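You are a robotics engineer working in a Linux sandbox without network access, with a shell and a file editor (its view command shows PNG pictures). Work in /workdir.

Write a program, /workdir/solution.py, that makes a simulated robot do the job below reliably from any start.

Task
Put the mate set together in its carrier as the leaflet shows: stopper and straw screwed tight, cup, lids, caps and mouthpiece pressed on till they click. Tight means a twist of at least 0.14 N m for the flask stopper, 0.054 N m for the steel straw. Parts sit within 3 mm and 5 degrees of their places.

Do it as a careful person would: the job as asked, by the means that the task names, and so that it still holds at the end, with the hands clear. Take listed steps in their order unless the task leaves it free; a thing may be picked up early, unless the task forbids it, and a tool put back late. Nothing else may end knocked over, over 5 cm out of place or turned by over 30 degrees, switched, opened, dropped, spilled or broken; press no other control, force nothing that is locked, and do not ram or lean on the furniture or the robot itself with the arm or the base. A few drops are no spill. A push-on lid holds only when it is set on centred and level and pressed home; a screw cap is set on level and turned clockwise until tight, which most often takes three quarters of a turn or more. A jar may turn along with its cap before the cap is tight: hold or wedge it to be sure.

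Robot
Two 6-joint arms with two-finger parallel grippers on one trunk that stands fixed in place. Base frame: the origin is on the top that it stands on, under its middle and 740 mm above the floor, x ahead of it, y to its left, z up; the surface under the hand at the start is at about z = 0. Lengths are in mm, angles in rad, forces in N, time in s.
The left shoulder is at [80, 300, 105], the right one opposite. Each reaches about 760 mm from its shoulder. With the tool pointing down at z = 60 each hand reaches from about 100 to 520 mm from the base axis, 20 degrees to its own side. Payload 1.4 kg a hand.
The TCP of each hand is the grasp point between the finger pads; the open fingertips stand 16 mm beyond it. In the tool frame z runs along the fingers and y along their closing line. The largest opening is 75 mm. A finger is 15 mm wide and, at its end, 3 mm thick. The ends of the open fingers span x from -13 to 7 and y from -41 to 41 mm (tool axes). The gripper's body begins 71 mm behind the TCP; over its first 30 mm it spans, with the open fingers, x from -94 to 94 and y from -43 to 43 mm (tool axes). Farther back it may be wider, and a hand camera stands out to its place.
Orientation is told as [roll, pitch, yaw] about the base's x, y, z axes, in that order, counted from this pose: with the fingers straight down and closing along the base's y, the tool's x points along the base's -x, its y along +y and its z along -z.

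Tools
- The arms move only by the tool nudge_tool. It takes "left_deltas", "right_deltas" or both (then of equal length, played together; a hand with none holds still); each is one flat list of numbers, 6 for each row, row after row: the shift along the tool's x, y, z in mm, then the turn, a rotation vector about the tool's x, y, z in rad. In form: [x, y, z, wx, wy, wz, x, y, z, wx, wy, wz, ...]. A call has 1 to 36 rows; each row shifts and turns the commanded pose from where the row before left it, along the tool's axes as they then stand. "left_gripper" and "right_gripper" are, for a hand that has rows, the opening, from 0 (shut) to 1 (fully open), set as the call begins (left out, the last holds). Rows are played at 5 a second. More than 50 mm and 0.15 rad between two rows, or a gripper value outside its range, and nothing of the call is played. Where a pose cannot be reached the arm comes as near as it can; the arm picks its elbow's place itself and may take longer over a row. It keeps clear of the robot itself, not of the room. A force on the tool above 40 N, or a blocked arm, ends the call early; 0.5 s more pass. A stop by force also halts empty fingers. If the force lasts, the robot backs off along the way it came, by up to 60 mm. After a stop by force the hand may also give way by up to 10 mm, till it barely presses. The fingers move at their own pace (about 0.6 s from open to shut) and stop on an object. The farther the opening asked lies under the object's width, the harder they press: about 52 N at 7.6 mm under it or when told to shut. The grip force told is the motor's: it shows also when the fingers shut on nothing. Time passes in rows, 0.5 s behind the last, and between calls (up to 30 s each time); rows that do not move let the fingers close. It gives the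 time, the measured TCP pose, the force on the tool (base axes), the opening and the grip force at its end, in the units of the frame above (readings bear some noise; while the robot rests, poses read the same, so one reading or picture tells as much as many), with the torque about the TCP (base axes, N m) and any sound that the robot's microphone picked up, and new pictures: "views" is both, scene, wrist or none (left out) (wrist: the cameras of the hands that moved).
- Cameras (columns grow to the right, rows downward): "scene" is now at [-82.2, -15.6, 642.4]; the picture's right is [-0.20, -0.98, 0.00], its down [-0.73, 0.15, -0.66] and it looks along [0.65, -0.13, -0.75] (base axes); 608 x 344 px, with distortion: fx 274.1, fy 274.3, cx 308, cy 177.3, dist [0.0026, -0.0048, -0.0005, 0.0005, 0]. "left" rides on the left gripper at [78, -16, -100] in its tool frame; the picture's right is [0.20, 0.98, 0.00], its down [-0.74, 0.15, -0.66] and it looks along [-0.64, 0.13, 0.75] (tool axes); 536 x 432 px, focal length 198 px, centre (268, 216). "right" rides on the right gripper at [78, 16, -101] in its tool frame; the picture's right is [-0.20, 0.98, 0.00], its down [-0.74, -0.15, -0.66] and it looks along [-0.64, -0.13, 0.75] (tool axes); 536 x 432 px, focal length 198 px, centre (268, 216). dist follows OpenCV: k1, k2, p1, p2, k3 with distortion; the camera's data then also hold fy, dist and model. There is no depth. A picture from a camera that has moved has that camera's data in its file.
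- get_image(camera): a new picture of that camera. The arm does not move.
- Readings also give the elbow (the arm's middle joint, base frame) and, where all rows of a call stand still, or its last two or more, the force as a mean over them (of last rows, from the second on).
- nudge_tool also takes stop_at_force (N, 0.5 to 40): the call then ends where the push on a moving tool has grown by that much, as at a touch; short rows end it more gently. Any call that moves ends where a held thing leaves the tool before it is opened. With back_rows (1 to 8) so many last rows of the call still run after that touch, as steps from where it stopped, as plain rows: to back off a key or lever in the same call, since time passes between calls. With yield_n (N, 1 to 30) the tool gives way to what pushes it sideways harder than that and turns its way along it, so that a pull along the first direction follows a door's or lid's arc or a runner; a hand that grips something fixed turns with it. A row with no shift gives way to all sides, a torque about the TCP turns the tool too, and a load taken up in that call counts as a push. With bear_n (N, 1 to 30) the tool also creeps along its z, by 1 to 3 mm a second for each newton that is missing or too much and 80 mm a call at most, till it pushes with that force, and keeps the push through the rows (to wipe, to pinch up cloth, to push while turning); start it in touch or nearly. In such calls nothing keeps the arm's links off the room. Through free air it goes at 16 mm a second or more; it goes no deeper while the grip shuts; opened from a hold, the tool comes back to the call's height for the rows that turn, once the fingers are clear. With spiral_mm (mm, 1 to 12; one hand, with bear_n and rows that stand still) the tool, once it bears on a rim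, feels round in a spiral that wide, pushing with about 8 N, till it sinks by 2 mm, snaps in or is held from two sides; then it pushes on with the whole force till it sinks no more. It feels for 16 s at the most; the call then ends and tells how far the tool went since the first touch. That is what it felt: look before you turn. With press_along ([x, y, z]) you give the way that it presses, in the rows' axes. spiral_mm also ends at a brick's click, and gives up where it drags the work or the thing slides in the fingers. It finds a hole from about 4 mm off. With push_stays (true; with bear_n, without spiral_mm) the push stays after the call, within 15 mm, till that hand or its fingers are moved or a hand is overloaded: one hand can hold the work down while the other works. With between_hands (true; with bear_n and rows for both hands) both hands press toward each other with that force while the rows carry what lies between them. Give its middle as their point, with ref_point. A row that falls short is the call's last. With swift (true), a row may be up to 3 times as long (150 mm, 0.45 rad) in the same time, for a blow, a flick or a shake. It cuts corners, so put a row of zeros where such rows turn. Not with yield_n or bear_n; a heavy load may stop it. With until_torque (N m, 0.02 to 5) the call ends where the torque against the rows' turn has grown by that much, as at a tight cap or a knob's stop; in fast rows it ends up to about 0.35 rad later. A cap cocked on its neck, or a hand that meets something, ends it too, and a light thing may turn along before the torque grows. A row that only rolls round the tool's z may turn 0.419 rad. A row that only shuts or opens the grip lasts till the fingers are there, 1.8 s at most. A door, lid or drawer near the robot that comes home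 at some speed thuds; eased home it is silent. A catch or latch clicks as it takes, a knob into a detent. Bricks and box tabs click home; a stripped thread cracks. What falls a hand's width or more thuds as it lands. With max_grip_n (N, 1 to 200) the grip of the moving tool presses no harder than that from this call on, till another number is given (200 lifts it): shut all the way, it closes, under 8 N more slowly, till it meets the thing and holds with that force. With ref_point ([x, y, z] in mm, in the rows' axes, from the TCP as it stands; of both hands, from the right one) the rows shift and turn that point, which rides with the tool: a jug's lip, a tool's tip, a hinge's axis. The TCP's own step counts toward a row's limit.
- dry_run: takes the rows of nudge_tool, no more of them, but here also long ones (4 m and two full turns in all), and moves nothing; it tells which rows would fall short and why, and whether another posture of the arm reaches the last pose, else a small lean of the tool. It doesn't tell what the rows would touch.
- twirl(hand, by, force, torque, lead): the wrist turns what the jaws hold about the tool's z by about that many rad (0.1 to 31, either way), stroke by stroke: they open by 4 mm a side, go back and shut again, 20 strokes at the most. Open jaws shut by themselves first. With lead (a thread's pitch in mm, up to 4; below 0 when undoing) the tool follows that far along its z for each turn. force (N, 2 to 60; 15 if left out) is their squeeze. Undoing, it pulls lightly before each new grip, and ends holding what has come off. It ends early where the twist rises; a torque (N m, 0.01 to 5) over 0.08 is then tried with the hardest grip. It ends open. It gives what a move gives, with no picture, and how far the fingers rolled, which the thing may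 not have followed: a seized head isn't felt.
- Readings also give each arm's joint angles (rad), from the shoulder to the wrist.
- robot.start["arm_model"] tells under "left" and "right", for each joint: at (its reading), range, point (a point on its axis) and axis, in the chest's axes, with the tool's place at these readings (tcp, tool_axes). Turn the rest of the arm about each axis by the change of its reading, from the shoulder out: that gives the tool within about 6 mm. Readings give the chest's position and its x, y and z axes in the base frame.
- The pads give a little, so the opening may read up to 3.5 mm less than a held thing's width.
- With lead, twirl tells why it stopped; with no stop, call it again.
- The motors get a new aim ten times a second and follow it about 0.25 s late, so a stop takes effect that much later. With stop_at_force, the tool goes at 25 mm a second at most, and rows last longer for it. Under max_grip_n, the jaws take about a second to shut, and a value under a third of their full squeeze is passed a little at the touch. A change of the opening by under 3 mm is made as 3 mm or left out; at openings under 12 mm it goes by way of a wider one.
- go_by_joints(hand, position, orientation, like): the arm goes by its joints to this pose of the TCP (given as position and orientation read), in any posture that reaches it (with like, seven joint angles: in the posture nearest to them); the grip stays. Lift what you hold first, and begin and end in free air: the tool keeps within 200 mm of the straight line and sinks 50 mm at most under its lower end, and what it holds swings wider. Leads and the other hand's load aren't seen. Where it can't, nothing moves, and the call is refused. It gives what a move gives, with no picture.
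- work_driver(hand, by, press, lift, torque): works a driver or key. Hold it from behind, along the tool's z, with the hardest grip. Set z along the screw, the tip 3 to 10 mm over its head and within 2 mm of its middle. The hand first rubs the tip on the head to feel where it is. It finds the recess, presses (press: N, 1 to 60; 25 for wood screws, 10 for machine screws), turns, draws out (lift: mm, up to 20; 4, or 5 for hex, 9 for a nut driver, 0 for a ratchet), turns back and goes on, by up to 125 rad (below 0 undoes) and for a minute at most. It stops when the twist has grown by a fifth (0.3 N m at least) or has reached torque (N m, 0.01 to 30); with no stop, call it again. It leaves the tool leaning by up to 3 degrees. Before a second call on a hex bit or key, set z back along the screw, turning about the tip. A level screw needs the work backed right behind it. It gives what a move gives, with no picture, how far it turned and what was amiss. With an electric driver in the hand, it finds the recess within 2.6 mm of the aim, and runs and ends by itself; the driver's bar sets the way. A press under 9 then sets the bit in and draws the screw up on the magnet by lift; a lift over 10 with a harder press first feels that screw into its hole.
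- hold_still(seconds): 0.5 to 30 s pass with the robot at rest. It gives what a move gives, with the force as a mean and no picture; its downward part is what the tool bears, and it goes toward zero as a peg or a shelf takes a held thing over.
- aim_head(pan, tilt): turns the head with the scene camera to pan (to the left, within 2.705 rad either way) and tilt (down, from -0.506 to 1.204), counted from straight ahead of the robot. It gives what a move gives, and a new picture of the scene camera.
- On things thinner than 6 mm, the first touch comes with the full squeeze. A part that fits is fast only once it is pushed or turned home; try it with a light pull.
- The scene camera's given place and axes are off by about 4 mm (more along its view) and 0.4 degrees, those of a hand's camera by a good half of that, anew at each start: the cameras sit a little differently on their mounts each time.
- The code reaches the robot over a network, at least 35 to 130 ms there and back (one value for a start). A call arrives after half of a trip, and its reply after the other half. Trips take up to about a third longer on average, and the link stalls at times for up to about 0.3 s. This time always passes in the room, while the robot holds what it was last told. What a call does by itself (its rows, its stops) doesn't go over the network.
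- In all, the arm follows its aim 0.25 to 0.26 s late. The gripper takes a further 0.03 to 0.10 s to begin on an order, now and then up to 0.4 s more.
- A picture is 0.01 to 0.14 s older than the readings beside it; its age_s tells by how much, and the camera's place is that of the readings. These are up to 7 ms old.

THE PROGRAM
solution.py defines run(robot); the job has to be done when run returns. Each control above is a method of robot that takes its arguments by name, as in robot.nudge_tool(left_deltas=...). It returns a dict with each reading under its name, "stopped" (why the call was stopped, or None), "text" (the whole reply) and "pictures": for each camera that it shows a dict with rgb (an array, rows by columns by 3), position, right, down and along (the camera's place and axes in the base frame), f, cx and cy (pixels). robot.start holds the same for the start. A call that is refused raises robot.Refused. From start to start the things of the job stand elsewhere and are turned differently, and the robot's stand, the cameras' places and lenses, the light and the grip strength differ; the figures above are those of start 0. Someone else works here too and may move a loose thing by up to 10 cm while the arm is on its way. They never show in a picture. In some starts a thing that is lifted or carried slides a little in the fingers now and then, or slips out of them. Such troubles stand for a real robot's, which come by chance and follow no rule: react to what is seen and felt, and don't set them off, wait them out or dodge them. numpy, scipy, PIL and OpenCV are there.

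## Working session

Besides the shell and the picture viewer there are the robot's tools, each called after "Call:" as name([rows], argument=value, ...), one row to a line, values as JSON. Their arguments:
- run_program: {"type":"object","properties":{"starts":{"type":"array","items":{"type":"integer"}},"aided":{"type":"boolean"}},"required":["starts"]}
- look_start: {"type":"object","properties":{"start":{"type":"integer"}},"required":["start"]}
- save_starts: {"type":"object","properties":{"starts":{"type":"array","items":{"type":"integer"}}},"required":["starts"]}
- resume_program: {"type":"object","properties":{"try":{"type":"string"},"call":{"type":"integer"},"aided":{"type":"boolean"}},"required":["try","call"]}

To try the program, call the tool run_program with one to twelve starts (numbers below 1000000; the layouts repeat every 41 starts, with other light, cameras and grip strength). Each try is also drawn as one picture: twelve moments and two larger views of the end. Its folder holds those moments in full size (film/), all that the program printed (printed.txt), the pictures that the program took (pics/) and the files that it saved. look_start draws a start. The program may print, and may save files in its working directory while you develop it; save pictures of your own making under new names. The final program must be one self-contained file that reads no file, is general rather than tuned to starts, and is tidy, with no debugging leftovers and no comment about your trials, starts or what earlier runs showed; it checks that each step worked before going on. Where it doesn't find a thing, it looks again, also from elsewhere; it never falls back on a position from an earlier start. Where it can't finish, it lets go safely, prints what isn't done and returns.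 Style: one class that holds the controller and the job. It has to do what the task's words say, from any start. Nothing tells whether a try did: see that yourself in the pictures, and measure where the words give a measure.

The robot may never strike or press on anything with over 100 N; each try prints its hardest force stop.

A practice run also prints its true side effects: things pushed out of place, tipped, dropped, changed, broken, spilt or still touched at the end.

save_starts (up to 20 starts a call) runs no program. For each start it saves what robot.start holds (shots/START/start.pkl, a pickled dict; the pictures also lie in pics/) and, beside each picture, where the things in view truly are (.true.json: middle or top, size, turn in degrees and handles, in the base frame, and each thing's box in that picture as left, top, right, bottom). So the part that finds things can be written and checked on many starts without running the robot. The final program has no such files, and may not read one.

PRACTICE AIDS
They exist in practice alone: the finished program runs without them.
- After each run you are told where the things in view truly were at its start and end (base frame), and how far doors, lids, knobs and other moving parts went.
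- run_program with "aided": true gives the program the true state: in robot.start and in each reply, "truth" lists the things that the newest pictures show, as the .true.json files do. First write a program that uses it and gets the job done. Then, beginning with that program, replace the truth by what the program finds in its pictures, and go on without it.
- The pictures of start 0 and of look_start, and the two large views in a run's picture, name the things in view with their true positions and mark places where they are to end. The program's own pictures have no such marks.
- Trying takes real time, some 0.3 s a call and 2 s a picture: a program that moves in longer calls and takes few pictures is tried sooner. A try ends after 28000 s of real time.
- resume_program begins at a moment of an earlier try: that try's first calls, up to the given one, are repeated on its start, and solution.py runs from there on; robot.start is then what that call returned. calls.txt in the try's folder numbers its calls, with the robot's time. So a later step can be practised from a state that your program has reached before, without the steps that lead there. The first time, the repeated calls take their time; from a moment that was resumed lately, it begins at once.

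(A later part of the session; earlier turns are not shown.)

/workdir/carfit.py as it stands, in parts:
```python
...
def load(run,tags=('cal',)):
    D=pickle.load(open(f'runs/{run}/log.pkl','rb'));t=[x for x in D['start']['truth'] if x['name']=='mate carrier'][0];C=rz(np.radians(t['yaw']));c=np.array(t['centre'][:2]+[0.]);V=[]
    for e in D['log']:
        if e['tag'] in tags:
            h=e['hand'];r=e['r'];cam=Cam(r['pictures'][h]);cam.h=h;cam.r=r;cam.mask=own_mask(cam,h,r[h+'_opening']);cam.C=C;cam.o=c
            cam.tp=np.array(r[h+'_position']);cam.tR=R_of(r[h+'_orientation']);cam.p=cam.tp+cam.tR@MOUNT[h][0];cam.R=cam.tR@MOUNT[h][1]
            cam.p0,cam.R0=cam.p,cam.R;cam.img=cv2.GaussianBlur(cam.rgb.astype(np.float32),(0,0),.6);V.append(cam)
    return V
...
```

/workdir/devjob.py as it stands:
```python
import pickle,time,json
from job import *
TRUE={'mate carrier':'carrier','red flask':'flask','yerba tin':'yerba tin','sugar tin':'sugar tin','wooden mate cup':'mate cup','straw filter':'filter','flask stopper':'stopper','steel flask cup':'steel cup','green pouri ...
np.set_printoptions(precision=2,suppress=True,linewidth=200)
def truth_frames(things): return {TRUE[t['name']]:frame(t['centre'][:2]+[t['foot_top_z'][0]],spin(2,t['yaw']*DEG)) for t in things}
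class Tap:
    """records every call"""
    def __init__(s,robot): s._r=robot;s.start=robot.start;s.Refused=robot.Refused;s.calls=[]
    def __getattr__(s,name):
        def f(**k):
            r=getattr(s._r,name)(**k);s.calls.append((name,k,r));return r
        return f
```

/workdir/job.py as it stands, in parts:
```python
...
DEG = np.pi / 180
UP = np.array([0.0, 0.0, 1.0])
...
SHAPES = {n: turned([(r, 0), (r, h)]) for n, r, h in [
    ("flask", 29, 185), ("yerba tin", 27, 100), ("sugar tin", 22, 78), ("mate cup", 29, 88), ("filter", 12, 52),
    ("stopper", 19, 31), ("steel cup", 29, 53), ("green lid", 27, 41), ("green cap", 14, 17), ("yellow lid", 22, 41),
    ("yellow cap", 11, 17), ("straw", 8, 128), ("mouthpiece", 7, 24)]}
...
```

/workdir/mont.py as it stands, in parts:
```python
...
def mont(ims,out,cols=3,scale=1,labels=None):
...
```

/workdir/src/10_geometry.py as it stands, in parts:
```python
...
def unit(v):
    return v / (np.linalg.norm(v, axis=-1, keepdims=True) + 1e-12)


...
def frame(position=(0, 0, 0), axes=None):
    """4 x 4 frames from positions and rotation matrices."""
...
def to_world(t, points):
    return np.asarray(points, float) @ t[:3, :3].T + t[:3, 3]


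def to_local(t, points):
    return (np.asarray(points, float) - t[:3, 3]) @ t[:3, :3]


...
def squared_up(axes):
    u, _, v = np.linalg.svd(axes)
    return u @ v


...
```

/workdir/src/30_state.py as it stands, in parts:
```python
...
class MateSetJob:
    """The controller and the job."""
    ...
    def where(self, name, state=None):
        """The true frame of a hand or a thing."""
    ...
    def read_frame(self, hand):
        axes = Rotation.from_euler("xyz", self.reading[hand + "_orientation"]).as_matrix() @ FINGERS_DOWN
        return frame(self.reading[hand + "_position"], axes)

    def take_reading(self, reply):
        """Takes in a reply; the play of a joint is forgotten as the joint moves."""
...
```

```bash
cd /workdir; cat src/10_geometry.py src/20_shapes.py
```

```text
"""Puts the mate set together in its carrier, in the order of the leaflet.

One Kalman filter holds the errors of both arms, of the three cameras and the places of all things.  It is fed by
fitting the known shapes of the things to the edges in the pictures.  Hand poses are (x, y, z, yaw, tilt) in the
corrected base frame; lengths are in mm and angles in rad.
"""
from types import SimpleNamespace

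import cv2
import numpy as np
from scipy.spatial import ConvexHull
from scipy.spatial.transform import Rotation

DEG = np.pi / 180
UP = np.array([0.0, 0.0, 1.0])


# ---------------------------------------------------------------------------------------------------------- geometry

def unit(v):
    return v / (np.linalg.norm(v, axis=-1, keepdims=True) + 1e-12)


def spin(axis, angle):
    """Rotation matrices about the x (0), y (1) or z (2) axis."""
    i, j = (axis + 1) % 3, (axis + 2) % 3
    m = np.zeros(np.shape(angle) + (3, 3))
    m[..., axis, axis] = 1
    m[..., i, i] = m[..., j, j] = np.cos(angle)
    m[..., j, i] = np.sin(angle)
    m[..., i, j] = -m[..., j, i]
    return m


def frame(position=(0, 0, 0), axes=None):
    """4 x 4 frames from positions and rotation matrices."""
    position = np.asarray(position, float)
    t = np.zeros(position.shape[:-1] + (4, 4))
    t[..., :3, :3] = np.eye(3) if axes is None else axes
    t[..., :3, 3] = position
    t[..., 3, 3] = 1
    return t


def standing(x, y, yaw=0.0):
    return frame([x, y, 0], spin(2, yaw))


def displaced(step):
    """The frames of shifts followed by rotation vectors."""
    return frame(step[..., :3], Rotation.from_rotvec(step[..., 3:]).as_matrix())


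def rotation_vector(axes):
    return Rotation.from_matrix(axes).as_rotvec()


def to_world(t, points):
    return np.asarray(points, float) @ t[:3, :3].T + t[:3, 3]


def to_local(t, points):
    return (np.asarray(points, float) - t[:3, 3]) @ t[:3, :3]


def heading(t):
    return np.arctan2(t[1, 0], t[0, 0])


def wrapped(angle, period=2 * np.pi):
    return (angle + period / 2) % period - period / 2


def squared_up(axes):
    u, _, v = np.linalg.svd(axes)
    return u @ v


def corners(low, high):
    return np.array([[x, y, z] for x in (low[0], high[0]) for y in (low[1], high[1]) for z in (low[2], high[2])], float)


# --------------------------------------------------------------------------------------------------------- the robot

HANDS = {"left": 1, "right": -1}
OTHER = {"left": "right", "right": "left"}
FINGERS_DOWN = np.diag([-1.0, 1.0, -1.0])
UPPER_ARM, FOREARM, CRANK = 264.0, np.hypot(245, 60), np.arctan2(60, 245)
WRIST_LINK, TOOL_OFFSET = 74.0, np.array([44.0, 0.0, 166.3])
JOINT_LOW = np.array([-2.0, -1.536, 0.35, -1.536, -1.536, -2.059])
JOINT_HIGH = np.array([2.0, 2.059, 3.054, 1.536, 1.536, 2.059])
WIDEST = 75.0
MOUNTS = {hand: frame([78, -16 * side, -100.5], squared_up(np.array(
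    [[0.202 * side, 0.979, 0], [-0.739, 0.152 * side, -0.657], [-0.643, 0.133 * side, 0.754]]).T))
    for hand, side in HANDS.items()}


def arm_base(hand):
    return np.array([60.0, 299.9 * HANDS[hand], 105.0])


def tool_frame(pose):
    """Tool frames of poses (x, y, z, yaw, tilt); the tilt swings the fingers from straight down toward the yaw."""
    pose = np.asarray(pose, float)
    return frame(pose[..., :3], spin(2, pose[..., 3]) @ spin(1, -pose[..., 4]) @ FINGERS_DOWN)


def pose_of(t):
    yaw = np.arctan2(-t[0, 1], t[1, 1])
    along = t[0, 2] * np.cos(yaw) + t[1, 2] * np.sin(yaw)
    return np.r_[t[:3, 3], yaw, np.arctan2(along, -t[2, 2])]


def link_frames(hand, q):
    """Frames of the upper arm, the forearm, the wrist and the tool at the joint angles q."""
    swing = spin(2, q[..., 0])
    pitch = np.cumsum(q[..., 1:4], axis=-1)
    upper, fore, wrist = (swing @ spin(1, pitch[..., k]) for k in range(3))
    shoulder = arm_base(hand) + 20 * swing[..., 0]
    elbow = shoulder + UPPER_ARM * upper[..., 2]
    knuckle = elbow + fore @ [-60, 0, 245] + WRIST_LINK * wrist[..., 2]
    tool = wrist @ spin(0, q[..., 4]) @ spin(2, q[..., 5])
    return frame(shoulder, upper), frame(elbow, fore), frame(knuckle, wrist), frame(knuckle + tool @ TOOL_OFFSET, tool)


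def joint_angles(hand, t):
    """Joint angles for tool frames; beyond the arm's reach the elbow comes out stretched past its limit."""
    knuckle = t[..., :3, 3] - t[..., :3, :3] @ TOOL_OFFSET - arm_base(hand)
    swing = np.arctan2(knuckle[..., 1], knuckle[..., 0])
    m = spin(2, -swing) @ t[..., :3, :3]
    pitch = np.arctan2(m[..., 0, 2], m[..., 2, 2]) % (2 * np.pi)
    out = np.hypot(knuckle[..., 0], knuckle[..., 1]) - 20 - WRIST_LINK * np.sin(pitch)
    up = knuckle[..., 2] - WRIST_LINK * np.cos(pitch)
    bend = np.arccos(np.clip((out ** 2 + up ** 2 - UPPER_ARM ** 2 - FOREARM ** 2) / (2 * UPPER_ARM * FOREARM), -1, 1))
    lift = np.arctan2(out, up) - np.arctan2(FOREARM * np.sin(bend), UPPER_ARM + FOREARM * np.cos(bend))
    return np.stack([swing, lift, bend + CRANK, pitch - lift - bend - CRANK, -np.arcsin(np.clip(m[..., 1, 2], -1, 1)),
                     np.arctan2(m[..., 1, 0], m[..., 1, 1])], -1)


def gravity_loads(q):
    """The share of a typical load that each joint bears at the joint angles q."""
    pitch = np.cumsum(q[..., 1:4], axis=-1)
    wrist, elbow = np.sin(pitch[..., 2]), np.sin(pitch[..., 1] - CRANK)
    none = np.zeros_like(wrist)
    return np.stack([none, 1.6 * np.sin(pitch[..., 0]) + elbow + 0.2 * wrist - 1.5, elbow + 0.2 * wrist - 1,
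                     wrist - 0.4, np.tanh(8 * np.sin(q[..., 4])), none], -1)


def chain_of_balls(start, end, radius, count):
    return np.c_[np.linspace(start, end, count), np.full(count, radius)]


ARM_BALLS = (
    chain_of_balls([0, 0, 70], [0, 0, UPPER_ARM], 42, 6),
    np.r_[chain_of_balls([-25, 0, -5], [-60, 0, 0], 44, 2), chain_of_balls([-60, 0, 45], [-60, 0, 245], 36, 7)],
    np.r_[chain_of_balls([-70, 0, 0], [0, 0, 0], 37, 3), chain_of_balls([-25, 0, -40], [0, 0, -40], 34, 2)])
FINGER_BALLS = np.array([
    [6, 1.5, 12, 2.5], [0, 1.5, 14, 2.5], [-8, 1.5, 9, 2.5], [6, 2, 3, 3], [-4, 2, 2, 3], [-16, 2, -1, 3],
    [5, 3, -6, 3.5], [-8, 2.5, -8, 3.5], [-21, 2.5, -10, 3.5], [4, 4, -15, 4.5], [-11, 4, -17, 4.5], [-27, 4, -19, 4.5],
    [3, 6, -25, 6.5], [-13, 6, -27, 6.5], [-32, 6, -29, 6.5], [1, 9, -37, 9], [-18, 9, -39, 9], [-38, 9, -41, 9],
    [-1, 12, -54, 12.5], [-20, 12, -56, 12.5], [-38, 12, -58, 12.5], [-56, 12, -62, 12.5], [2, 17, -69, 9],
    [-70, 17, -70, 10]], float)
PALM_BALLS = np.array([[x, y, -78, 14] for x in (-4, -25, -46, -68) for y in (-38, -19, 0, 19, 38)]
                      + [[-44, 0, -108, 33], [-44, 0, -138, 33]], float)
FINGER_BLOCKS = (
    np.array([[9, 0, 13], [0, 0, 17], [-9, 0, 11], [-20, 0, -2], [9, 2, 13], [0, 3, 17], [9, 7.5, -13], [9, 0, -13],
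              [-27, 4, -13], [-27, 0, -13]], float),
    np.array([[9, 7.5, -13], [9, 0, -13], [-27, 4, -13], [-27, 0, -13], [10, 24, -54], [10, 3, -56], [10, 24, -72],
              [10, 3, -72], [-68, 0, -72], [-68, 24, -72], [-46, 0, -37]], float))


def hand_balls(hand, opening):
    """Balls (x, y, z, radius) that cover the gripper and its camera, in the tool frame."""
    finger = FINGER_BALLS + [0, opening / 2, 0, 0]
    lens = MOUNTS[hand][:3, 3] - 10 * MOUNTS[hand][:3, 2]
    return np.r_[finger, finger * [1, -1, 1, 1], PALM_BALLS, chain_of_balls([-10, 0, -132], lens, 9, 6), [np.r_[lens, 22]]]


def prism(x, y, top, radius=0.0, length=0.0, width=0.0, yaw=0.0, foot=-1000.0):
    """An upright obstacle whose plan is a rectangle of these half sides, grown by the radius."""
    return [x, y, np.cos(yaw), np.sin(yaw), length, width, radius, foot, top]


def prism_gaps(centres, radii, girths, prisms, enough):
    """Gaps, up to enough, between balls and the nearest prism; a girth sweeps a ball round a level circle."""
    points = centres.reshape(-1, 3)
    radii, girths = (np.broadcast_to(v, centres.shape[:-1]).ravel() for v in (radii, girths))
    gaps = np.full(len(points), enough, float)
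    prisms = np.reshape(prisms, (-1, 9))
    reach = radii + girths + enough
    low, high = points.T - reach, points.T + reach
    span = np.hypot(prisms[:, 4], prisms[:, 5]) + prisms[:, 6]
    first, last = np.c_[prisms[:, :2] - span[:, None], prisms[:, 7]], np.c_[prisms[:, :2] + span[:, None], prisms[:, 8]]
    for k in np.flatnonzero((first < high.max(1)).all(1) & (last > low.min(1)).all(1)):
        near = np.flatnonzero((low[2] < last[k, 2]) & (low[1] < last[k, 1]) & (high[1] > first[k, 1])
                              & (low[0] < last[k, 0]) & (high[0] > first[k, 0]))
        if len(near):
            x, y, cos, sin, length, width, rounding, foot, top = prisms[k]
            dx, dy, z = (points[near] - [x, y, 0]).T
            along, across = np.abs(dx * cos + dy * sin) - length, np.abs(dy * cos - dx * sin) - width
            level = np.hypot(np.maximum(along, 0), np.maximum(across, 0)) + np.minimum(np.maximum(along, across), 0)
            level, height = level - rounding - girths[near], np.maximum(z - top, foot - z)
            gap = np.hypot(np.maximum(level, 0), np.maximum(height, 0)) + np.minimum(np.maximum(level, height), 0)
            gaps[near] = np.minimum(gaps[near], gap - radii[near])
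    return gaps.reshape(centres.shape[:-1])


PLAY = np.array([0.15, 0.15, 0.2, 0.2, 0.2, 0.15]) * DEG
FIXTURES = [prism(0, 0, 90, 56), prism(-5, 0, 700, 38)] + [
    obstacle for side in HANDS.values() for obstacle in (prism(60, 300 * side, 160, 58), prism(60, 300 * side, 20, 0, 38, 102))]

# -------------------------------------------------------------------------------------------------------- the things

def turned(profile):
    profile = np.array(profile, float)
    return SimpleNamespace(profile=profile, height=profile[:, 1].max(), radius=profile[:, 0].max(),
                           prisms=[prism(0, 0, profile[:, 1].max(), profile[:, 0].max())])


SHAPES = {n: turned([(r, 0), (r, h)]) for n, r, h in [
    ("flask", 29, 185), ("yerba tin", 27, 100), ("sugar tin", 22, 78), ("mate cup", 29, 88), ("filter", 12, 52),
    ("stopper", 19, 31), ("steel cup", 29, 53), ("green lid", 27, 41), ("green cap", 14, 17), ("yellow lid", 22, 41),
    ("yellow cap", 11, 17), ("straw", 8, 128), ("mouthpiece", 7, 24)]}
SHAPES["carrier"] = SimpleNamespace(prisms=[prism(0, 0, 36, 0, 182, 48), prism(176.5, 0, 74, 0, 5.5, 48), prism(-176.5, 0, 74, 0, 5.5, 48)])
SHAPES["holder"] = SimpleNamespace(prisms=[prism(0, 0, 30, 0, 30, 75)])
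SHAPES["leaflet"] = SimpleNamespace(prisms=[prism(0, 0.215 * z, z + 30, 0, 210, 97 - 0.215 * z) for z in range(0, 260, 30)])
```

```bash
cd /workdir; cat src/30_state.py src/40_motion.py; cat solution.py
```

```text
class Setback(Exception):
    """A step did not work out."""


class MateSetJob:
    """The controller and the job."""

    def __init__(self, robot):
        self.robot = robot
        self.rng = np.random.default_rng(0)
        self.mean, self.cov, self.slots = np.zeros(0), np.zeros((0, 0)), {}
        self.things = {}
        self.joints, self.opening, self.aim = {}, {}, {}
        for hand in HANDS:
            self.add_unknowns((hand, "offset"), np.array([1.3, 1.2, 1.5, 2.0, 1.0, 2.5]) * DEG)
            self.add_unknowns((hand, "sag"), np.array([0, 0.25, 0.5, 0.6, 0.2, 0]) * DEG)
            self.add_unknowns((hand, "play"), PLAY)
            self.add_unknowns((hand, "base"), [7, 7, 7])
            self.add_unknowns((hand, "camera"), [2.3] * 3 + [0.25 * DEG] * 3)
        self.add_unknowns(("scene", "camera"), [4, 4, 7] + [0.45 * DEG] * 3)
        self.take_reading(robot.start)
        for hand in HANDS:
            self.aim[hand] = self.read_frame(hand)

    # ------------------------------------------------------------------------------------------------- the estimate

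    def add_unknowns(self, key, spread):
        """Gives the filter unknowns with mean zero and this spread, in place of earlier ones under the same key."""
        if key not in self.slots:
            self.slots[key] = slice(len(self.mean), len(self.mean) + len(spread))
            self.mean, self.cov = np.pad(self.mean, (0, len(spread))), np.pad(self.cov, (0, len(spread)))
        slot = self.slots[key]
        self.mean[slot] = self.cov[slot, :] = self.cov[:, slot] = 0
        self.loosen(key, spread)

    def loosen(self, key, spread):
        slot = self.slots[key]
        self.cov[slot, slot] += np.diag(np.square(spread))

    def unknowns(self, key, state=None):
        return (self.mean if state is None else state)[..., self.slots[key]]

    def put(self, name, t, spread, parent=None):
        """Records that a thing is at the frame t and moves with the parent, a hand or another thing."""
        self.things[name] = SimpleNamespace(parent=parent, local=np.linalg.inv(self.where(parent)) @ t)
        self.add_unknowns(name, spread)

    def where(self, name, state=None):
        """The true frame of a hand or a thing."""
        if name is None:
            return np.eye(4)
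        if name in HANDS:
            q = self.joints[name]
            t = link_frames(name, q + self.joint_errors(name, q, state))[3]
            t[..., :3, 3] += self.unknowns((name, "base"), state)
            return t
        thing = self.things[name]
        return self.where(thing.parent, state) @ thing.local @ displaced(self.unknowns(name, state))

    def joint_errors(self, hand, q, state=None):
        offset, sag, play = (self.unknowns((hand, key), state) for key in ("offset", "sag", "play"))
        return offset + play + sag * gravity_loads(q)

    def true_joints(self, hand, t):
        return joint_angles(hand, frame(-self.unknowns((hand, "base"))) @ t)

    def command_for(self, hand, t):
        """The frames to command so that the tool truly comes to the frames t."""
        q = self.true_joints(hand, t)
        return link_frames(hand, q - self.joint_errors(hand, q - self.joint_errors(hand, q)))[3]

    def held(self, hand):
        return next((name for name, thing in self.things.items() if thing.parent == hand), None)

    def read_frame(self, hand):
        axes = Rotation.from_euler("xyz", self.reading[hand + "_orientation"]).as_matrix() @ FINGERS_DOWN
        return frame(self.reading[hand + "_position"], axes)

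    def take_reading(self, reply):
        """Takes in a reply; the play of a joint is forgotten as the joint moves."""
        self.reading = reply
        for hand in HANDS:
            q = joint_angles(hand, self.read_frame(hand))
            kept = np.exp(-np.abs(q - self.joints.get(hand, q)).max() / 0.25)
            slot = self.slots[hand, "play"]
            self.mean[slot] *= kept
            self.cov[slot, :] *= kept
            self.cov[:, slot] *= kept
            self.loosen((hand, "play"), PLAY * np.sqrt(1 - kept ** 2))
            self.joints[hand], self.opening[hand] = q, reply[hand + "_opening"]
        return reply

    # -------------------------------------------------------------------------------------------------------- moving

    def play(self, hand, rows, opening=None, **options):
        """Plays rows in as many calls as they need."""
        if opening is not None:
            options[hand + "_gripper"] = float(np.clip(opening / WIDEST, 0, 1))
        for first in range(0, len(rows), 36):
            options[hand + "_deltas"] = [float(v) for v in np.ravel(rows[first:first + 36])]
            reply = self.take_reading(self.robot.nudge_tool(**options))
            if reply["stopped"] or any("out of reach" in key for key in reply):
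                self.aim[hand] = self.read_frame(hand)
                return False
        return True

    def command(self, hand, aims, stride=35.0, rest=1, **options):
        """Shifts the commanded frame through the aims; tells whether it got to the last one unstopped."""
        rows = []
        for aim in aims:
            step = np.linalg.inv(self.aim[hand]) @ aim
            turn = rotation_vector(step[:3, :3])
            count = int(max(np.linalg.norm(step[:3, 3]) / stride, np.linalg.norm(turn) / 0.14)) + 1
            rows += [np.r_[Rotation.from_rotvec(-turn * k / count).apply(step[:3, 3]), turn] / count for k in range(count)]
            self.aim[hand] = aim
        return self.play(hand, rows + [np.zeros(6)] * rest, **options)

    def move(self, hand, t, **options):
        """Moves the tool straight to a true frame."""
        return self.command(hand, [self.command_for(hand, t)], **options)

    def settle(self, hand, t, within=0.5, tries=4):
        """Moves the tool straight to a true frame and works off what friction leaves of the way."""
        self.move(hand, t, stride=20)
        for _ in range(tries):
            miss = self.command_for(hand, t) @ np.linalg.inv(self.read_frame(hand))
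            shift = np.linalg.norm(self.where(hand)[:3, 3] - t[:3, 3])
            if shift < within and np.linalg.norm(rotation_vector(miss[:3, :3])) < within * DEG or shift > 12:
                break
            self.command(hand, [miss @ self.aim[hand]])

    def set_fingers(self, hand, opening, **options):
        self.play(hand, np.zeros((2, 6)), opening=opening, **options)

    # ------------------------------------------------------------------------------------------------------ planning

    def balls(self, hand, q, opening, load=None):
        """Centres, radii and girths of the balls that cover an arm at the true joint angles q, its load last."""
        tool = hand_balls(hand, opening)
        girth = np.zeros(0)
        if load is not None:
            tool, girth = np.r_[tool, np.c_[load[:, :3], np.full(len(load), 4.0)]], load[:, 3]
        groups = ARM_BALLS + (tool,)
        centres = np.concatenate([group[:, :3] @ np.swapaxes(t[..., :3, :3], -1, -2) + t[..., None, :3, 3]
                                  for group, t in zip(groups, link_frames(hand, q))], -2)
        radii = np.concatenate([group[:, 3] for group in groups])
        return centres + self.unknowns((hand, "base")), radii, np.pad(girth, (len(radii) - len(girth), 0))

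    def load_of(self, name, grip):
        """Level discs (x, y, z, radius), in the tool frame, that cover a thing at the frame grip in that frame."""
        shape = SHAPES[name]
        heights = np.linspace(3, shape.height - 3, int(shape.height / 12) + 2)
        return np.c_[to_world(grip, heights[:, None] * UP), np.full(len(heights), shape.radius - 3)]

    def present_load(self, hand):
        name = self.held(hand)
        return name and self.load_of(name, np.linalg.inv(self.where(hand)) @ self.where(name))

    def arm_prisms(self, hand, t=None, opening=None):
        """An arm as obstacles, where it is or with its tool at the frame t."""
        q = self.true_joints(hand, self.where(hand) if t is None else t)
        centres, radii, girths = self.balls(hand, q, self.opening[hand] if opening is None else opening, self.present_load(hand))
        return [prism(x, y, z + 0.85 * r, 0.9 * r + g, foot=z - 0.85 * r) for (x, y, z), r, g in zip(centres, radii, girths)]

    def thing_prisms(self, name, t=None):
        t = self.where(name) if t is None else t
        prisms = []
        for x, y, _, _, length, width, radius, _, top in SHAPES[name].prisms:
            x, y, top = to_world(t, [x, y, top])
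            prisms.append(prism(x, y, top, radius, length, width, heading(t)))
        return prisms

    def obstacles(self, hand=None, without=()):
        """The things that no hand holds and, for a given hand, the other arm."""
        prisms = [p for name, thing in self.things.items() if name not in without and thing.parent not in HANDS
                  for p in self.thing_prisms(name)]
        return prisms + (self.arm_prisms(OTHER[hand]) if hand else [])

    def room(self, hand, t, opening, prisms, load=None, enough=40.0):
        """The least gap between an arm with its tool at the frames t and all else; negative where out of reach.

        The gaps of fingers and load count in full, the others 6 mm less; a joint near its end counts like a gap.
        """
        q = self.true_joints(hand, t.reshape(-1, 4, 4))
        read = q - self.joint_errors(hand, q)
        slack = np.minimum(np.minimum(q, read) - JOINT_LOW, JOINT_HIGH - np.maximum(q, read)).min(-1)
        room = np.minimum((slack - 0.02) * 250, enough)
        alive = np.flatnonzero(room > 0)
        if len(alive):
            centres, radii, girths = self.balls(hand, q[alive], opening, load)
            first = sum(map(len, ARM_BALLS))
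            bulky = girths == 0
            bulky[first:first + 2 * len(FINGER_BALLS)] = False
            radii = radii + 6 * bulky
            gaps = np.where(bulky, centres[..., 2] - radii, enough)
            gaps = np.minimum(gaps, prism_gaps(centres, radii, girths, prisms, enough))
            upper = len(ARM_BALLS[0])
            gaps[:, upper:] = np.minimum(gaps[:, upper:], prism_gaps(
                centres[:, upper:], radii[upper:], girths[upper:], FIXTURES, enough))
            own = np.linalg.norm(centres[:, first::2, None] - centres[:, None, :upper], axis=-1)
            own = (own - (radii + girths)[first::2, None] - radii[:upper]).min((1, 2))
            room[alive] = np.minimum.reduce([room[alive], gaps.min(1), own + 6])
        return room.reshape(t.shape[:-2])

    def route(self, hand, goal, opening):
        """Corner poses of a way to the goal that keeps clear of everything; a load keeps its tilt and stays low."""
        start, goal = pose_of(self.where(hand)), np.array(goal, float)
        for pose in (start, goal):
            outward = np.arctan2(pose[1] - arm_base(hand)[1], pose[0] - 60)
            pose[3] = outward + wrapped(pose[3] - outward)
        prisms, load = self.obstacles(hand), self.present_load(hand)
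        scale = np.array([1, 1, 1, 130, 150])
        ends = self.room(hand, tool_frame([start, goal]), opening, prisms, load)

        def merit(way, pitch):
            marks = np.r_[0, np.cumsum(np.linalg.norm(np.diff(way, axis=0) * scale, axis=1) + 1e-6)]
            along = np.union1d(np.arange(0, marks[-1], pitch), marks)
            poses = np.stack([np.interp(along, marks, column) for column in way.T], -1)
            wanted = np.minimum(np.minimum(ends[0] - 2 + 0.15 * along, ends[1] - 2 + 0.15 * (marks[-1] - along)), 30)
            short = (wanted - self.room(hand, tool_frame(poses), opening, prisms, load))
            if np.any(short > np.maximum(0.7 * wanted, 1)):
                return -1000 - short.max()
            return -max(short.max(), 0) - 0.02 * marks[-1] - (0 if load is None else 0.05 * poses[:, 2].max())

        def lifted(pose, height, tilt):
            return np.r_[pose[:2], max(pose[2], height), pose[3], pose[4] if load is not None else max(pose[4], tilt)]

        ways = [np.array([start, lifted(start, height, tilt), lifted(goal, height, tilt), goal])
                for height, tilt in ((0, 0), (90, 0), (130, 0.1), (170, 0.3), (210, 0.45), (250, 0.6), (290, 0.75))]
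        ways.append(np.linspace(start, goal, 4))
        ranked = sorted(((merit(way, 25), k) for k, way in enumerate(ways)), reverse=True)
        for trial in range(900):
            if trial % 30 == 0 and ranked[0][0] > -1000 and (trial >= 60 or ranked[0][0] > -30):
                score, k = ranked.pop(0)
                if merit(ways[k], 7) > score - 6:
                    return ways[k]
            way = ways[ranked[min(int(self.rng.exponential(2 + trial / 60)), len(ranked) - 1)][1]].copy()
            if len(way) == 4:
                way = np.insert(way, 2, way[1:3].mean(0), axis=0)
            sway = np.array([70, 70, 45, 0.4, 0.2 * (load is None)]) * self.rng.choice([0.3, 1, 1.6])
            way[1:4] += self.rng.normal(size=(3, 5)) * sway * (self.rng.random((3, 1)) < 0.6)
            way[1:4, 2] = np.maximum(way[1:4, 2], min(start[2], goal[2]))
            ways.append(way)
            ranked = sorted(ranked + [(merit(way, 25), len(ways) - 1)], reverse=True)
        raise Setback(f"no clear way for the {hand} hand")

    def travel(self, hand, goal, opening=None):
        """Takes a hand to a pose by a clear way, and sets the fingers as it starts."""
        way = self.route(hand, goal, self.opening[hand] if opening is None else opening)
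        stride = 22 if self.held(hand) else 36
        poses = []
        for a, b in zip(way[:-1], way[1:]):
            length = np.linalg.norm((b - a) * [1, 1, 1, 260, 260])
            if length > 1:
                share = np.linspace(0, 1, int(length / stride) + 3)[1:, None]
                poses += list(a + (b - a) * (0.5 * share + 0.5 * share ** 2 * (3 - 2 * share)))
        aims = self.command_for(hand, tool_frame(poses or way[-1:]))
        if not self.command(hand, aims, stride=48, opening=opening):
            raise Setback(f"the {hand} hand was stopped on its way")

    def rise(self, hand, height):
        """Lifts a hand straight up, tilting it no more than its wrist needs."""
        pose = pose_of(self.where(hand))
        poses = []
        for z in np.arange(pose[2] + 12, height + 12, 12):
            options = np.tile(pose, (40, 1))
            options[:, 2], options[:, 4] = z, pose[4] + np.arange(40) * 0.03
            reachable = self.room(hand, tool_frame(options), WIDEST, []) > 3
            if reachable.any():
                pose = options[np.argmax(reachable)]
                poses.append(pose)
        if poses:
            self.command(hand, self.command_for(hand, tool_frame(poses)))

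    def park(self, hand):
        """Takes a hand to its own side, where it hides little and is out of the other's way."""
        side = HANDS[hand]
        self.travel(hand, [130, 540 * side, 290, 1.25 * side, 0.7])

    def viewpoints(self, hand, target, prisms, near=140.0, far=260.0, low=0.15, high=1.0):
        """Poses from which a hand's camera sees the target clear of its own fingers, with its places there."""
        count = 6000
        bearing, dip = self.rng.uniform(-np.pi, np.pi, count), self.rng.uniform(low, high, count)
        sight = np.c_[np.cos(dip) * np.cos(bearing), np.cos(dip) * np.sin(bearing), -np.sin(dip)]
        lens = target - sight * self.rng.uniform(near, far, (count, 1))
        poses = np.c_[np.zeros((count, 3)), bearing + self.rng.uniform(-0.7, 0.7, count), self.rng.uniform(0, 1.4, count)]
        camera = tool_frame(poses) @ MOUNTS[hand]
        poses[:, :3] = lens - camera[:, :3, 3]
        seen = np.einsum("nij,ni->nj", camera[:, :3, :3], sight)
        column, row = seen[:, 0] / seen[:, 2], seen[:, 1] / seen[:, 2]
        good = (seen[:, 2] > 0) & (np.abs(column) < 0.7) & (row > -0.7) & (row < -0.4) & (poses[:, 2] > 50)
        poses, lens = poses[good], lens[good]
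        good = self.room(hand, tool_frame(poses), WIDEST, prisms, enough=20) >= 15
        return poses[good], lens[good]

import sys
sys.path.insert(0,'/workdir')
from devjob import *
def run(robot):
    J=MateSetJob(robot);log=[]
    for n,t in truth_frames(robot.start['truth']).items(): J.put(n,t,[0]*6)
    for n,t in truth_frames(json.load(open('/workdir/shots/0/pics/000_right.true.json'))['things']).items(): J.put(n,t,[0]*6)
    for h,o,b,m in(('left',[.41,-.71,.93,4.27,-.62,2.21],[14.53,-7.93,-9.27],[.6,0,-1.9]),('right',[.08,.12,-1.7,.81,.11,4.14],[-1.82,-4.38,-8.59],[-3.1,-1.9,.8])):
        J.mean[J.slots[h,'offset']]=np.array(o)*DEG;J.mean[J.slots[h,'base']]=b
    for h in HANDS: J.rise(h,240)
    for h in HANDS: J.park(h)
    for h,names in(('right',['sugar tin','straw','mouthpiece','mate cup','yellow cap','yellow lid','filter','steel cup','green cap']),('left',['filter','steel cup','green cap','yerba tin','flask','stopper','green lid'])):
        for n in names:
            S=SHAPES[n];c=to_world(J.where(n),[0,0,S.height*.55]);D=max(85,S.height*1.05)
            for lo,hi,dz in((.1,.4,0),(.5,.8,0),(.9,1.3,0))+(((.3,.9,70),) if n in('flask','straw') else ()):
                t0=time.time()
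                for k in range(1,5):
                    poses,lens=J.viewpoints(h,c+[0,0,dz],J.obstacles(h),near=70 if dz else D,far=(70 if dz else D)+30*k,low=lo,high=hi+.05*k)
                    if len(poses): break
                else: print('no view',n,lo);continue
                i=np.argmin(np.linalg.norm(lens-c-[0,0,dz],axis=1));t1=time.time()
                try: J.travel(h,poses[i])
                except Setback as e: print(n,e,J.reading['text'][-300:]);continue
                r=J.take_reading(robot.nudge_tool(**{h+'_deltas':[0]*6},views='wrist'));log.append(dict(tag=n,hand=h,r=r))
                print(n,poses[i],np.linalg.norm(lens[i]-c),'%.1f %.1f'%(t1-t0,time.time()-t1))
        J.park(h)
    pickle.dump(dict(start=robot.start,log=log),open('log.pkl','wb'))
```

```bash
cd /workdir; cat mont.py; cat vis.py; cat runs/008_start0/printed.txt | head -70; ls runs/008_start0/pics | head -80; cat shots/0/pics/000_scene.true.json | head -60
```

```text
import sys,numpy as np,cv2
def mont(ims,out,cols=3,scale=1,labels=None):
    ims=[cv2.resize(i,None,fx=scale,fy=scale,interpolation=cv2.INTER_CUBIC if scale>1 else cv2.INTER_AREA) if scale!=1 else i.copy() for i in ims]
    h=max(i.shape[0] for i in ims);w=max(i.shape[1] for i in ims);rows=-(-len(ims)//cols)
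    W=np.zeros((rows*h,cols*w,3),np.uint8)
    for k,i in enumerate(ims):
        i=np.ascontiguousarray(i)
        if labels: cv2.putText(i,str(labels[k]),(4,16),0,0.55,(0,255,255),2)
        W[k//cols*h:k//cols*h+i.shape[0],k%cols*w:k%cols*w+i.shape[1]]=i
    cv2.imwrite(out,W[...,::-1])
import numpy as np,cv2
from kin import *
class Cam:
    def __init__(s,pic):
        s.rgb=pic['rgb'];s.p=np.array(pic['position'],float);M=np.array([pic['right'],pic['down'],pic['along']],float).T
        u,_,v=np.linalg.svd(M);s.R=u@v;s.f=np.array([pic['f'],pic.get('fy',pic['f'])]);s.c=np.array([pic['cx'],pic['cy']],float)-.5;s.dist=pic.get('dist')
    def proj(s,X,p=None,R=None):
        Y=(np.asarray(X,float)-(s.p if p is None else p))@(s.R if R is None else R);n=Y[...,:2]/np.maximum(Y[...,2:],1e-3)
        if s.dist is not None:
            k1,k2,p1,p2,_=s.dist;x,y=n[...,0],n[...,1];r=np.minimum(x*x+y*y,4);g=1+k1*r+k2*r*r
            n=np.stack([x*g+2*p1*x*y+p2*(r+2*x*x),y*g+p1*(r+2*y*y)+2*p2*x*y],-1)
        return n*s.f+s.c
    def ray(s,uv):
        n=(np.asarray(uv,float)-s.c)/s.f;return np.concatenate([n,np.ones_like(n[...,:1])],-1)@s.R.T
def unit(v): return v/np.linalg.norm(v,axis=-1,keepdims=True)
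def rotv(w): return Rot.from_rotvec(w).as_matrix()
FING=[np.array([[9,0,13],[0,0,17],[-9,0,11],[-20,0,-2],[9,2,13],[0,3,17],[9,7.5,-13],[9,0,-13],[-27,4,-13],[-27,0,-13]],float),
      np.array([[9,7.5,-13],[9,0,-13],[-27,4,-13],[-27,0,-13],[10,24,-54],[10,3,-56],[10,24,-66],[10,3,-66],[-68,0,-66],[-68,24,-66],[-46,0,-37]],float)]
def box(lo,hi): return np.array([[x,y,z] for x in(lo[0],hi[0]) for y in(lo[1],hi[1]) for z in(lo[2],hi[2])],float)
def hand_hulls(hand,op):
    H=[f*[1,s,1]+[0,s*op/2,0] for f in FING for s in(1,-1)]
    H+=[box([-78,-52,-88],[-10,44,-65]),box([-40,-24-op/2,-77],[8,36-op/2,-64]),box([-80,-36+op/2,-77],[-40,24+op/2,-64]),box([-75,-36,-166],[-12,32,-86])]
    return [x*[1,-1 if hand=='left' else 1,1] for x in H]
def hull_mask(cam,hulls,grow=2,p=None,R=None):
    m=np.zeros(cam.rgb.shape[:2],np.uint8)
    for X in hulls: cv2.fillConvexPoly(m,cv2.convexHull(np.round(np.clip(cam.proj(X,p,R),-2000,2000)*16).astype(np.int32)),1,shift=4)
    return cv2.dilate(m,np.ones((2*grow+1,)*2,np.uint8))
MOUNT={h:(np.array([78,16*s,-100.5]),(lambda u,_,v:u@v)(*np.linalg.svd(np.array([[-.202*s,.979,0],[-.739,-.152*s,-.657],[-.643,-.133*s,.754]]).T))) for h,s in(('left',-1),('right',1))}
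def own_mask(cam,h,op,grow=3): return hull_mask(cam,hand_hulls(h,op),grow,*MOUNT[h])
def seg(a,b,n):
    t=(np.arange(n)+.5)[:,None]/n;a,b=np.array(a,float),np.array(b,float);return a+t*(b-a),np.tile(unit(b-a),(n,1))
def ring(c,r,n):
    a=np.arange(n)*2*np.pi/n;e=np.c_[np.cos(a),np.sin(a),0*a];return c+r*e,np.c_[-e[:,1],e[:,0],0*a]
def hits_box(o,X,lo,hi):
    d=X-o
    with np.errstate(all='ignore'):
        a=(np.array(lo)-o)/d;b=(np.array(hi)-o)/d
    t0=np.minimum(a,b).max(1);t1=np.maximum(a,b).min(1);return (t0<t1)&(t0<1)&(t1>0)
def profiles(img,uv,n,reach,step=.5):
    s=np.arange(-reach,reach+1e-6,step);t=n[:,::-1]*[1,-1];out=0
    for k in(-1,0,1):
        P=(uv[:,None]+k*t[:,None]+s[:,None]*n[:,None]).astype(np.float32);out=out+cv2.remap(img,P[...,0],P[...,1],cv2.INTER_LINEAR,borderMode=cv2.BORDER_REPLICATE)/3
    return s,out
def edge_search(img,uv,n,reach):
    s,P=profiles(img,uv,n,reach+1);g=np.linalg.norm(P[:,2:]-P[:,:-2],axis=-1);s=s[1:-1]
    k=np.clip(np.argmax(g*np.exp(-.5*(s/reach)**2),1),1,len(s)-2);i=np.arange(len(k))
    for _ in range(2): k=np.clip(k+(g[i,k+1]>g[i,k])-1*(g[i,k-1]>g[i,k]),1,len(s)-2)
    a,b,c=g[i,k-1],g[i,k],g[i,k+1]
    return s[k]+.25*np.clip((a-c)/np.minimum(a-2*b+c,-1e-6),-1,1),b
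sugar tin [ 528.52 -595.88   88.66   -1.72    1.13] 85.11629198585302 0.0 3.1
sugar tin [ 551.01 -601.79   83.28   -1.04    0.83] 85.1043967721947 0.0 2.3
sugar tin [ 461.8  -548.79   54.06   -2.56    0.08] 112.12425312431043 0.0 4.7
straw [ 351.21 -468.62  123.01    0.57    1.06] 136.05474547062323 0.0 5.9
straw [ 371.71 -456.28  142.24   -0.47    0.84] 134.43268958894691 0.0 3.0
straw [ 393.54 -434.65  126.67    0.32    0.34] 134.45865273189582 0.0 2.6
straw [ 306.59 -512.33  173.11   -1.77    0.93] 113.76203440570656 0.0 4.3
mouthpiece [ 341.68 -564.84   67.35   -0.81    0.86] 85.56239054099079 0.0 2.3
mouthpiece [ 368.43 -553.73   63.37   -0.93    0.6 ] 85.16715151274859 0.0 2.3
mouthpiece [ 384.76 -550.04   53.66   -0.24    0.42] 89.27817694467805 0.0 1.8
mate cup [ 395.1  -217.72  104.57    1.33    1.05] 93.4970630045339 0.0 3.7
mate cup [ 443.09 -249.96   83.63   -0.02    0.7 ] 92.50534573262433 0.0 3.4
mate cup [ 365.57 -193.65   58.11    1.71    0.32] 92.77197940978066 0.0 4.0
yellow cap [ 492.52 -374.83   52.11   -1.39    0.96] 88.30685316010815 0.0 6.1
yellow cap [ 491.29 -376.02   58.36   -1.31    0.89] 92.02632282509663 0.0 1.5
yellow cap [ 455.84 -377.42   51.06   -1.61    0.5 ] 112.56642163753344 0.0 2.4
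yellow lid [457.63 -49.37  77.16   0.81   1.13] 85.0235015899659 0.0 4.6
yellow lid [477.74 -63.24  50.68   0.52   0.76] 85.02068042274594 0.0 2.1
yellow lid [468.47 -34.56  57.89   0.6    0.56] 100.58394704938935 0.0 1.5
filter [319.7   26.69  85.56   1.88   1.22] 87.66116828869053 0.0 3.4
filter [413.83 -32.46  72.62  -0.04   0.85] 92.61326964391534 0.0 4.2
filter [402.02 -57.18  61.9   -0.67   0.52] 100.92078787313186 0.0 2.3
steel cup [399.75 121.51  66.76   1.98   0.97] 86.68520718902876 0.0 5.4
steel cup [434.67  20.55  54.82  -0.22   0.62] 85.52475483546895 0.0 4.6
steel cup [439.25  45.38  57.04   0.24   0.49] 99.12171824833578 0.0 1.8
green cap [496.21  88.99  51.37   1.77   0.94] 104.80767759829648 0.0 3.8
green cap [471.15  91.95  53.11   1.78   0.88] 96.56106920868902 0.0 1.9
green cap [480.84   4.14  55.95  -0.11   0.44] 132.39991406888737 0.0 4.2
filter [383.1  -54.39  68.62  -1.07   0.93] 90.73966347438352 0.0 4.5
filter [397.32 -49.56  56.82  -0.99   0.71] 92.13251245017132 0.0 1.6
filter [336.26 -74.64  53.08  -1.93   0.52] 89.85924243677556 0.0 2.7
steel cup [355.66  13.88  80.26  -2.     1.1 ] 85.08369289432952 0.0 2.8
steel cup [440.43  48.66  68.85   0.16   0.88] 85.19786203101356 0.0 4.6
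steel cup [440.36  32.95  51.5   -0.4    0.48] 90.40453315954774 0.0 2.7
green cap [501.4    3.62  51.67  -1.41   0.94] 93.69108236712809 0.0 3.2
green cap [476.66  -6.87  50.16  -1.58   0.84] 93.5366056586433 0.0 1.7
green cap [504.39  46.27  52.4   -0.11   0.5 ] 113.70186368812486 0.0 4.1
yerba tin [309.54 110.69 116.55  -1.69   1.07] 105.38473811937526 0.0 3.6
yerba tin [354.82 150.81 103.58   0.2    0.88] 105.21065059619582 0.0 4.1
yerba tin [361.61 158.27  69.49   0.3    0.31] 105.23283007168004 0.0 2.4
flask [555.66 177.76 173.32  -0.23   0.98] 194.5334431962045 0.0 2.5
flask [572.72 168.36 188.9   -0.48   0.81] 194.9213862864959 0.0 1.7
no view flask 0.9
flask [666.59 123.14 210.13  -0.45   0.99] 117.7444973200267 0.0 2.1
stopper [568.24 255.57  51.64   0.53   0.91] 86.65537778140147 0.0 2.9
stopper [555.97 230.43  50.95  -0.49   0.84] 85.64938338033397 0.0 2.6
stopper [548.53 210.99  56.95  -0.73   0.53] 107.75490693480603 0.0 1.7
green lid [587.9  344.83  81.56   0.25   1.17] 85.23845663033595 0.0 2.9
green lid [590.16 309.37  51.46  -0.45   0.82] 85.16003306729161 0.0 2.1
green lid [602.31 360.    51.87   0.34   0.5 ] 97.69037343628645 0.0 2.4
000_left.json
000_left.png
000_right.json
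000_right.png
000_scene.json
000_scene.png
008_right.json
008_right.png
011_right.json
011_right.png
014_right.json
014_right.png
018_right.json
018_right.png
021_right.json
021_right.png
023_right.json
023_right.png
027_right.json
027_right.png
029_right.json
029_right.png
032_right.json
032_right.png
034_right.json
034_right.png
037_right.json
037_right.png
040_right.json
040_right.png
043_right.json
043_right.png
047_right.json
047_right.png
049_right.json
049_right.png
052_right.json
052_right.png
055_right.json
055_right.png
057_right.json
057_right.png
059_right.json
059_right.png
062_right.json
062_right.png
065_right.json
065_right.png
067_right.json
067_right.png
071_right.json
071_right.png
074_right.json
074_right.png
076_right.json
076_right.png
079_right.json
079_right.png
081_right.json
081_right.png
084_right.json
084_right.png
088_left.json
088_left.png
090_left.json
090_left.png
092_left.json
092_left.png
095_left.json
095_left.png
097_left.json
097_left.png
100_left.json
100_left.png
102_left.json
102_left.png
104_left.json
104_left.png
107_left.json
107_left.png
{"time_s": 0.0, "things": [{"name": "mate carrier", "centre": [239.0, -145.0, 37.0], "size": [364.0, 96.0, 74.0], "yaw": -82.0, "tilt": 0, "foot_top_z": [0.0, 74.0], "box": [253, 200, 408, 287]}, {"name": "red flask", "centre": [608.0, 150.0, 93.0], "size": [58.0, 58.0, 185.0], "yaw": -174.0, "tilt": 0, "foot_top_z": [0.0, 185.0], "box": [191, 110, 225, 168]}, {"name": "yerba tin", "centre": [319.0, 141.0, 50.0], "size": [54.0, 54.0, 100.0], "yaw": -108.0, "tilt": 0, "foot_top_z": [0.0, 100.0], "box": [195, 208, 227, 247]}, {"name": "sugar tin", "centre": [524.0, -549.0, 39.0], "size": [44.0, 44.0, 78.0], "yaw": 8.0, "tilt": 0, "foot_top_z": [0.0, 78.0]}, {"name": "wooden mate cup", "centre": [383.0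, -258.0, 44.0], "size": [58.0, 58.0, 88.0], "yaw": -99.0, "tilt": 0, "foot_top_z": [0.0, 88.0], "box": [347, 169, 369, 202]}, {"name": "straw filter", "centre": [364.0, -11.0, 26.0], "size": [14.0, 23.0, 52.0], "yaw": 33.0, "tilt": 0, "foot_top_z": [0.0, 52.0], "box": [268, 201, 276, 217]}, {"name": "flask stopper", "centre": [505.0, 247.0, 16.0], "size": [38.0, 38.0, 31.0], "yaw": -27.0, "tilt": 0, "foot_top_z": [0.0, 31.0], "box": [172, 179, 187, 194]}, {"name": "steel flask cup", "centre": [377.0, 55.0, 27.0], "size": [58.0, 58.0, 53.0], "yaw": 104.0, "tilt": 0, "foot_top_z": [0.0, 53.0], "box": [235, 196, 259, 224]}, {"name": "green pouring lid", "centre": [543.0, 339.0, 21.0], "size": [54.0, 54.0, 41.0], "yaw": -67.0, "tilt": 0, "foot_top_z": [0.0, 41.0], "box": [140, 174, 152, 191]}, {"name": "green spout cap", "centre": [451.0, 42.0, 9.0], "size": [27.0, 26.0, 17.0], "yaw": -159.0, "tilt": 0, "foot_top_z": [0.0, 17.0], "box": [246, 187, 256, 197]}, {"name": "yellow pouring lid", "centre": [421.0, -75.0, 21.0], "size": [44.0, 44.0, 41.0], "yaw": 120.0, "tilt": 0, "foot_top_z": [0.0, 41.0], "box": [284, 185, 300, 201]}, {"name": "yellow spout cap", "centre": [463.0, -324.0, 9.0], "size": [22.0, 21.0, 17.0], "yaw": -69.0, "tilt": 0, "foot_top_z": [0.0, 17.0], "box": [364, 167, 371, 176]}, {"name": "steel straw", "centre": [353.0, -457.0, 72.0], "size": [15.0, 15.0, 128.0], "yaw": -112.0, "tilt": 0, "foot_top_z": [8.0, 136.0]}, {"name": "blue mouthpiece", "centre": [334.0, -503.0, 42.0], "size": [14.0, 14.0, 24.0], "yaw": -112.0, "tilt": 0, "foot_top_z": [30.0, 54.0]}, {"name": "straw holder", "centre": [353.0, -457.0, 20.0], "size": [60.0, 150.0, 39.0], "yaw": -22.0, "tilt": 0, "foot_top_z": [0.0, 39.0], "box": [396, 176, 420, 201]}, {"name": "leaflet", "centre": [652.0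, -155.0, 133.0], "size": [420.0, 193.0, 265.0], "yaw": -92.0, "tilt": 0, "foot_top_z": [0.0, 265.0], "box": [228, 56, 370, 167]}]}
```

```bash
cd /workdir; cat > closeup.py <<'E'
import pickle,sys
from devjob import *
from mont import mont
D=pickle.load(open('runs/008_start0/log.pkl','rb'))
class Rb: start=D['start'];Refused=Exception
J=MateSetJob(Rb)
T=truth_frames(json.load(open('/workdir/shots/0/pics/000_scene.true.json'))['things'])
MO={}
for h,o,b,m in(('left',[.41,-.71,.93,4.27,-.62,2.21],[14.53,-7.93,-9.27],[.6,0,-1.9]),('right',[.08,.12,-1.7,.81,.11,4.14],[-1.82,-4.38,-8.59],[-3.1,-1.9,.8])):
    J.mean[J.slots[h,'offset']]=np.array(o)*DEG;J.mean[J.slots[h,'base']]=b;MO[h]=m
views=[]
for e in D['log']:
    h=e['hand'];J.take_reading(e['r']);p=e['r']['pictures'][h]
    told=frame(p['position'],squared_up(np.array([p['right'],p['down'],p['along']]).T))
    cam=J.where(h)@frame(MO[h])@np.linalg.inv(J.read_frame(h))@told
    views.append(dict(tag=e['tag'],rgb=p['rgb'],cam=cam,f=p['f'],c=np.array([p['cx'],p['cy']])-.5))
def rect(v,c,half,n=400):
    # virtual upright camera looking at c
    o=v['cam'][:3,3];a=unit(c-o);r=unit(np.cross(a,UP));d=np.cross(a,r)
    g=(np.arange(n)-(n-1)/2)*2*half/n
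    P=c+g[None,:,None]*r+g[:,None,None]*d
    Y=to_local(v['cam'],P);uv=(Y[...,:2]/Y[...,2:]*v['f']+v['c']).astype(np.float32)
    return cv2.remap(v['rgb'],uv[...,0],uv[...,1],cv2.INTER_CUBIC)
if __name__=='__main__':
    ims=[];lab=[]
    for n in sys.argv[1:]:
        S=SHAPES[n];c=to_world(T[n],[0,0,S.height/2])
        for i,v in enumerate(views):
            if v['tag']==n: ims.append(rect(v,c,max(S.height*.65,S.radius*1.6)));lab.append('%d %s'%(i,n))
    mont(ims,'v/a.png',3,1,lab)
E
python closeup.py 'sugar tin' 'yerba tin' 'mate cup'
```

```text
(no output)
```

View /workdir/v/a.png

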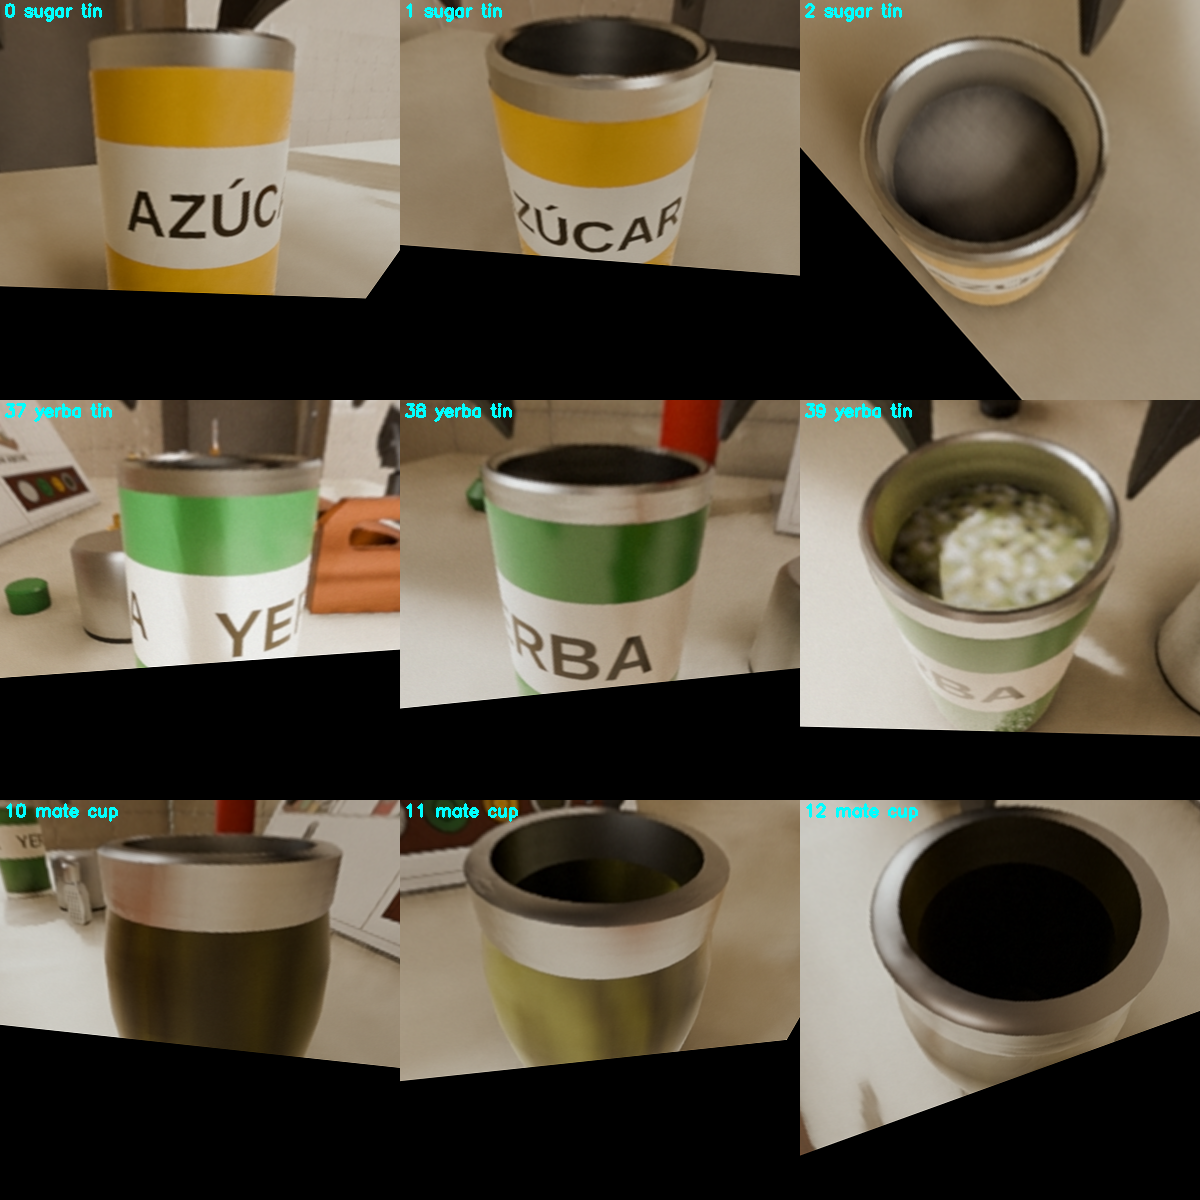

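```bash
cd /workdir; python closeup.py 'filter' 'steel cup'; cp v/a.png v/a1.png;  python closeup.py 'yellow lid' 'green lid' 'yellow cap' 'green cap'; cp v/a.png v/a2.png; python closeup.py 'flask' 'stopper' 'mouthpiece' 'straw'; cp v/a.png v/a3.png
```

```text
(no output)
```

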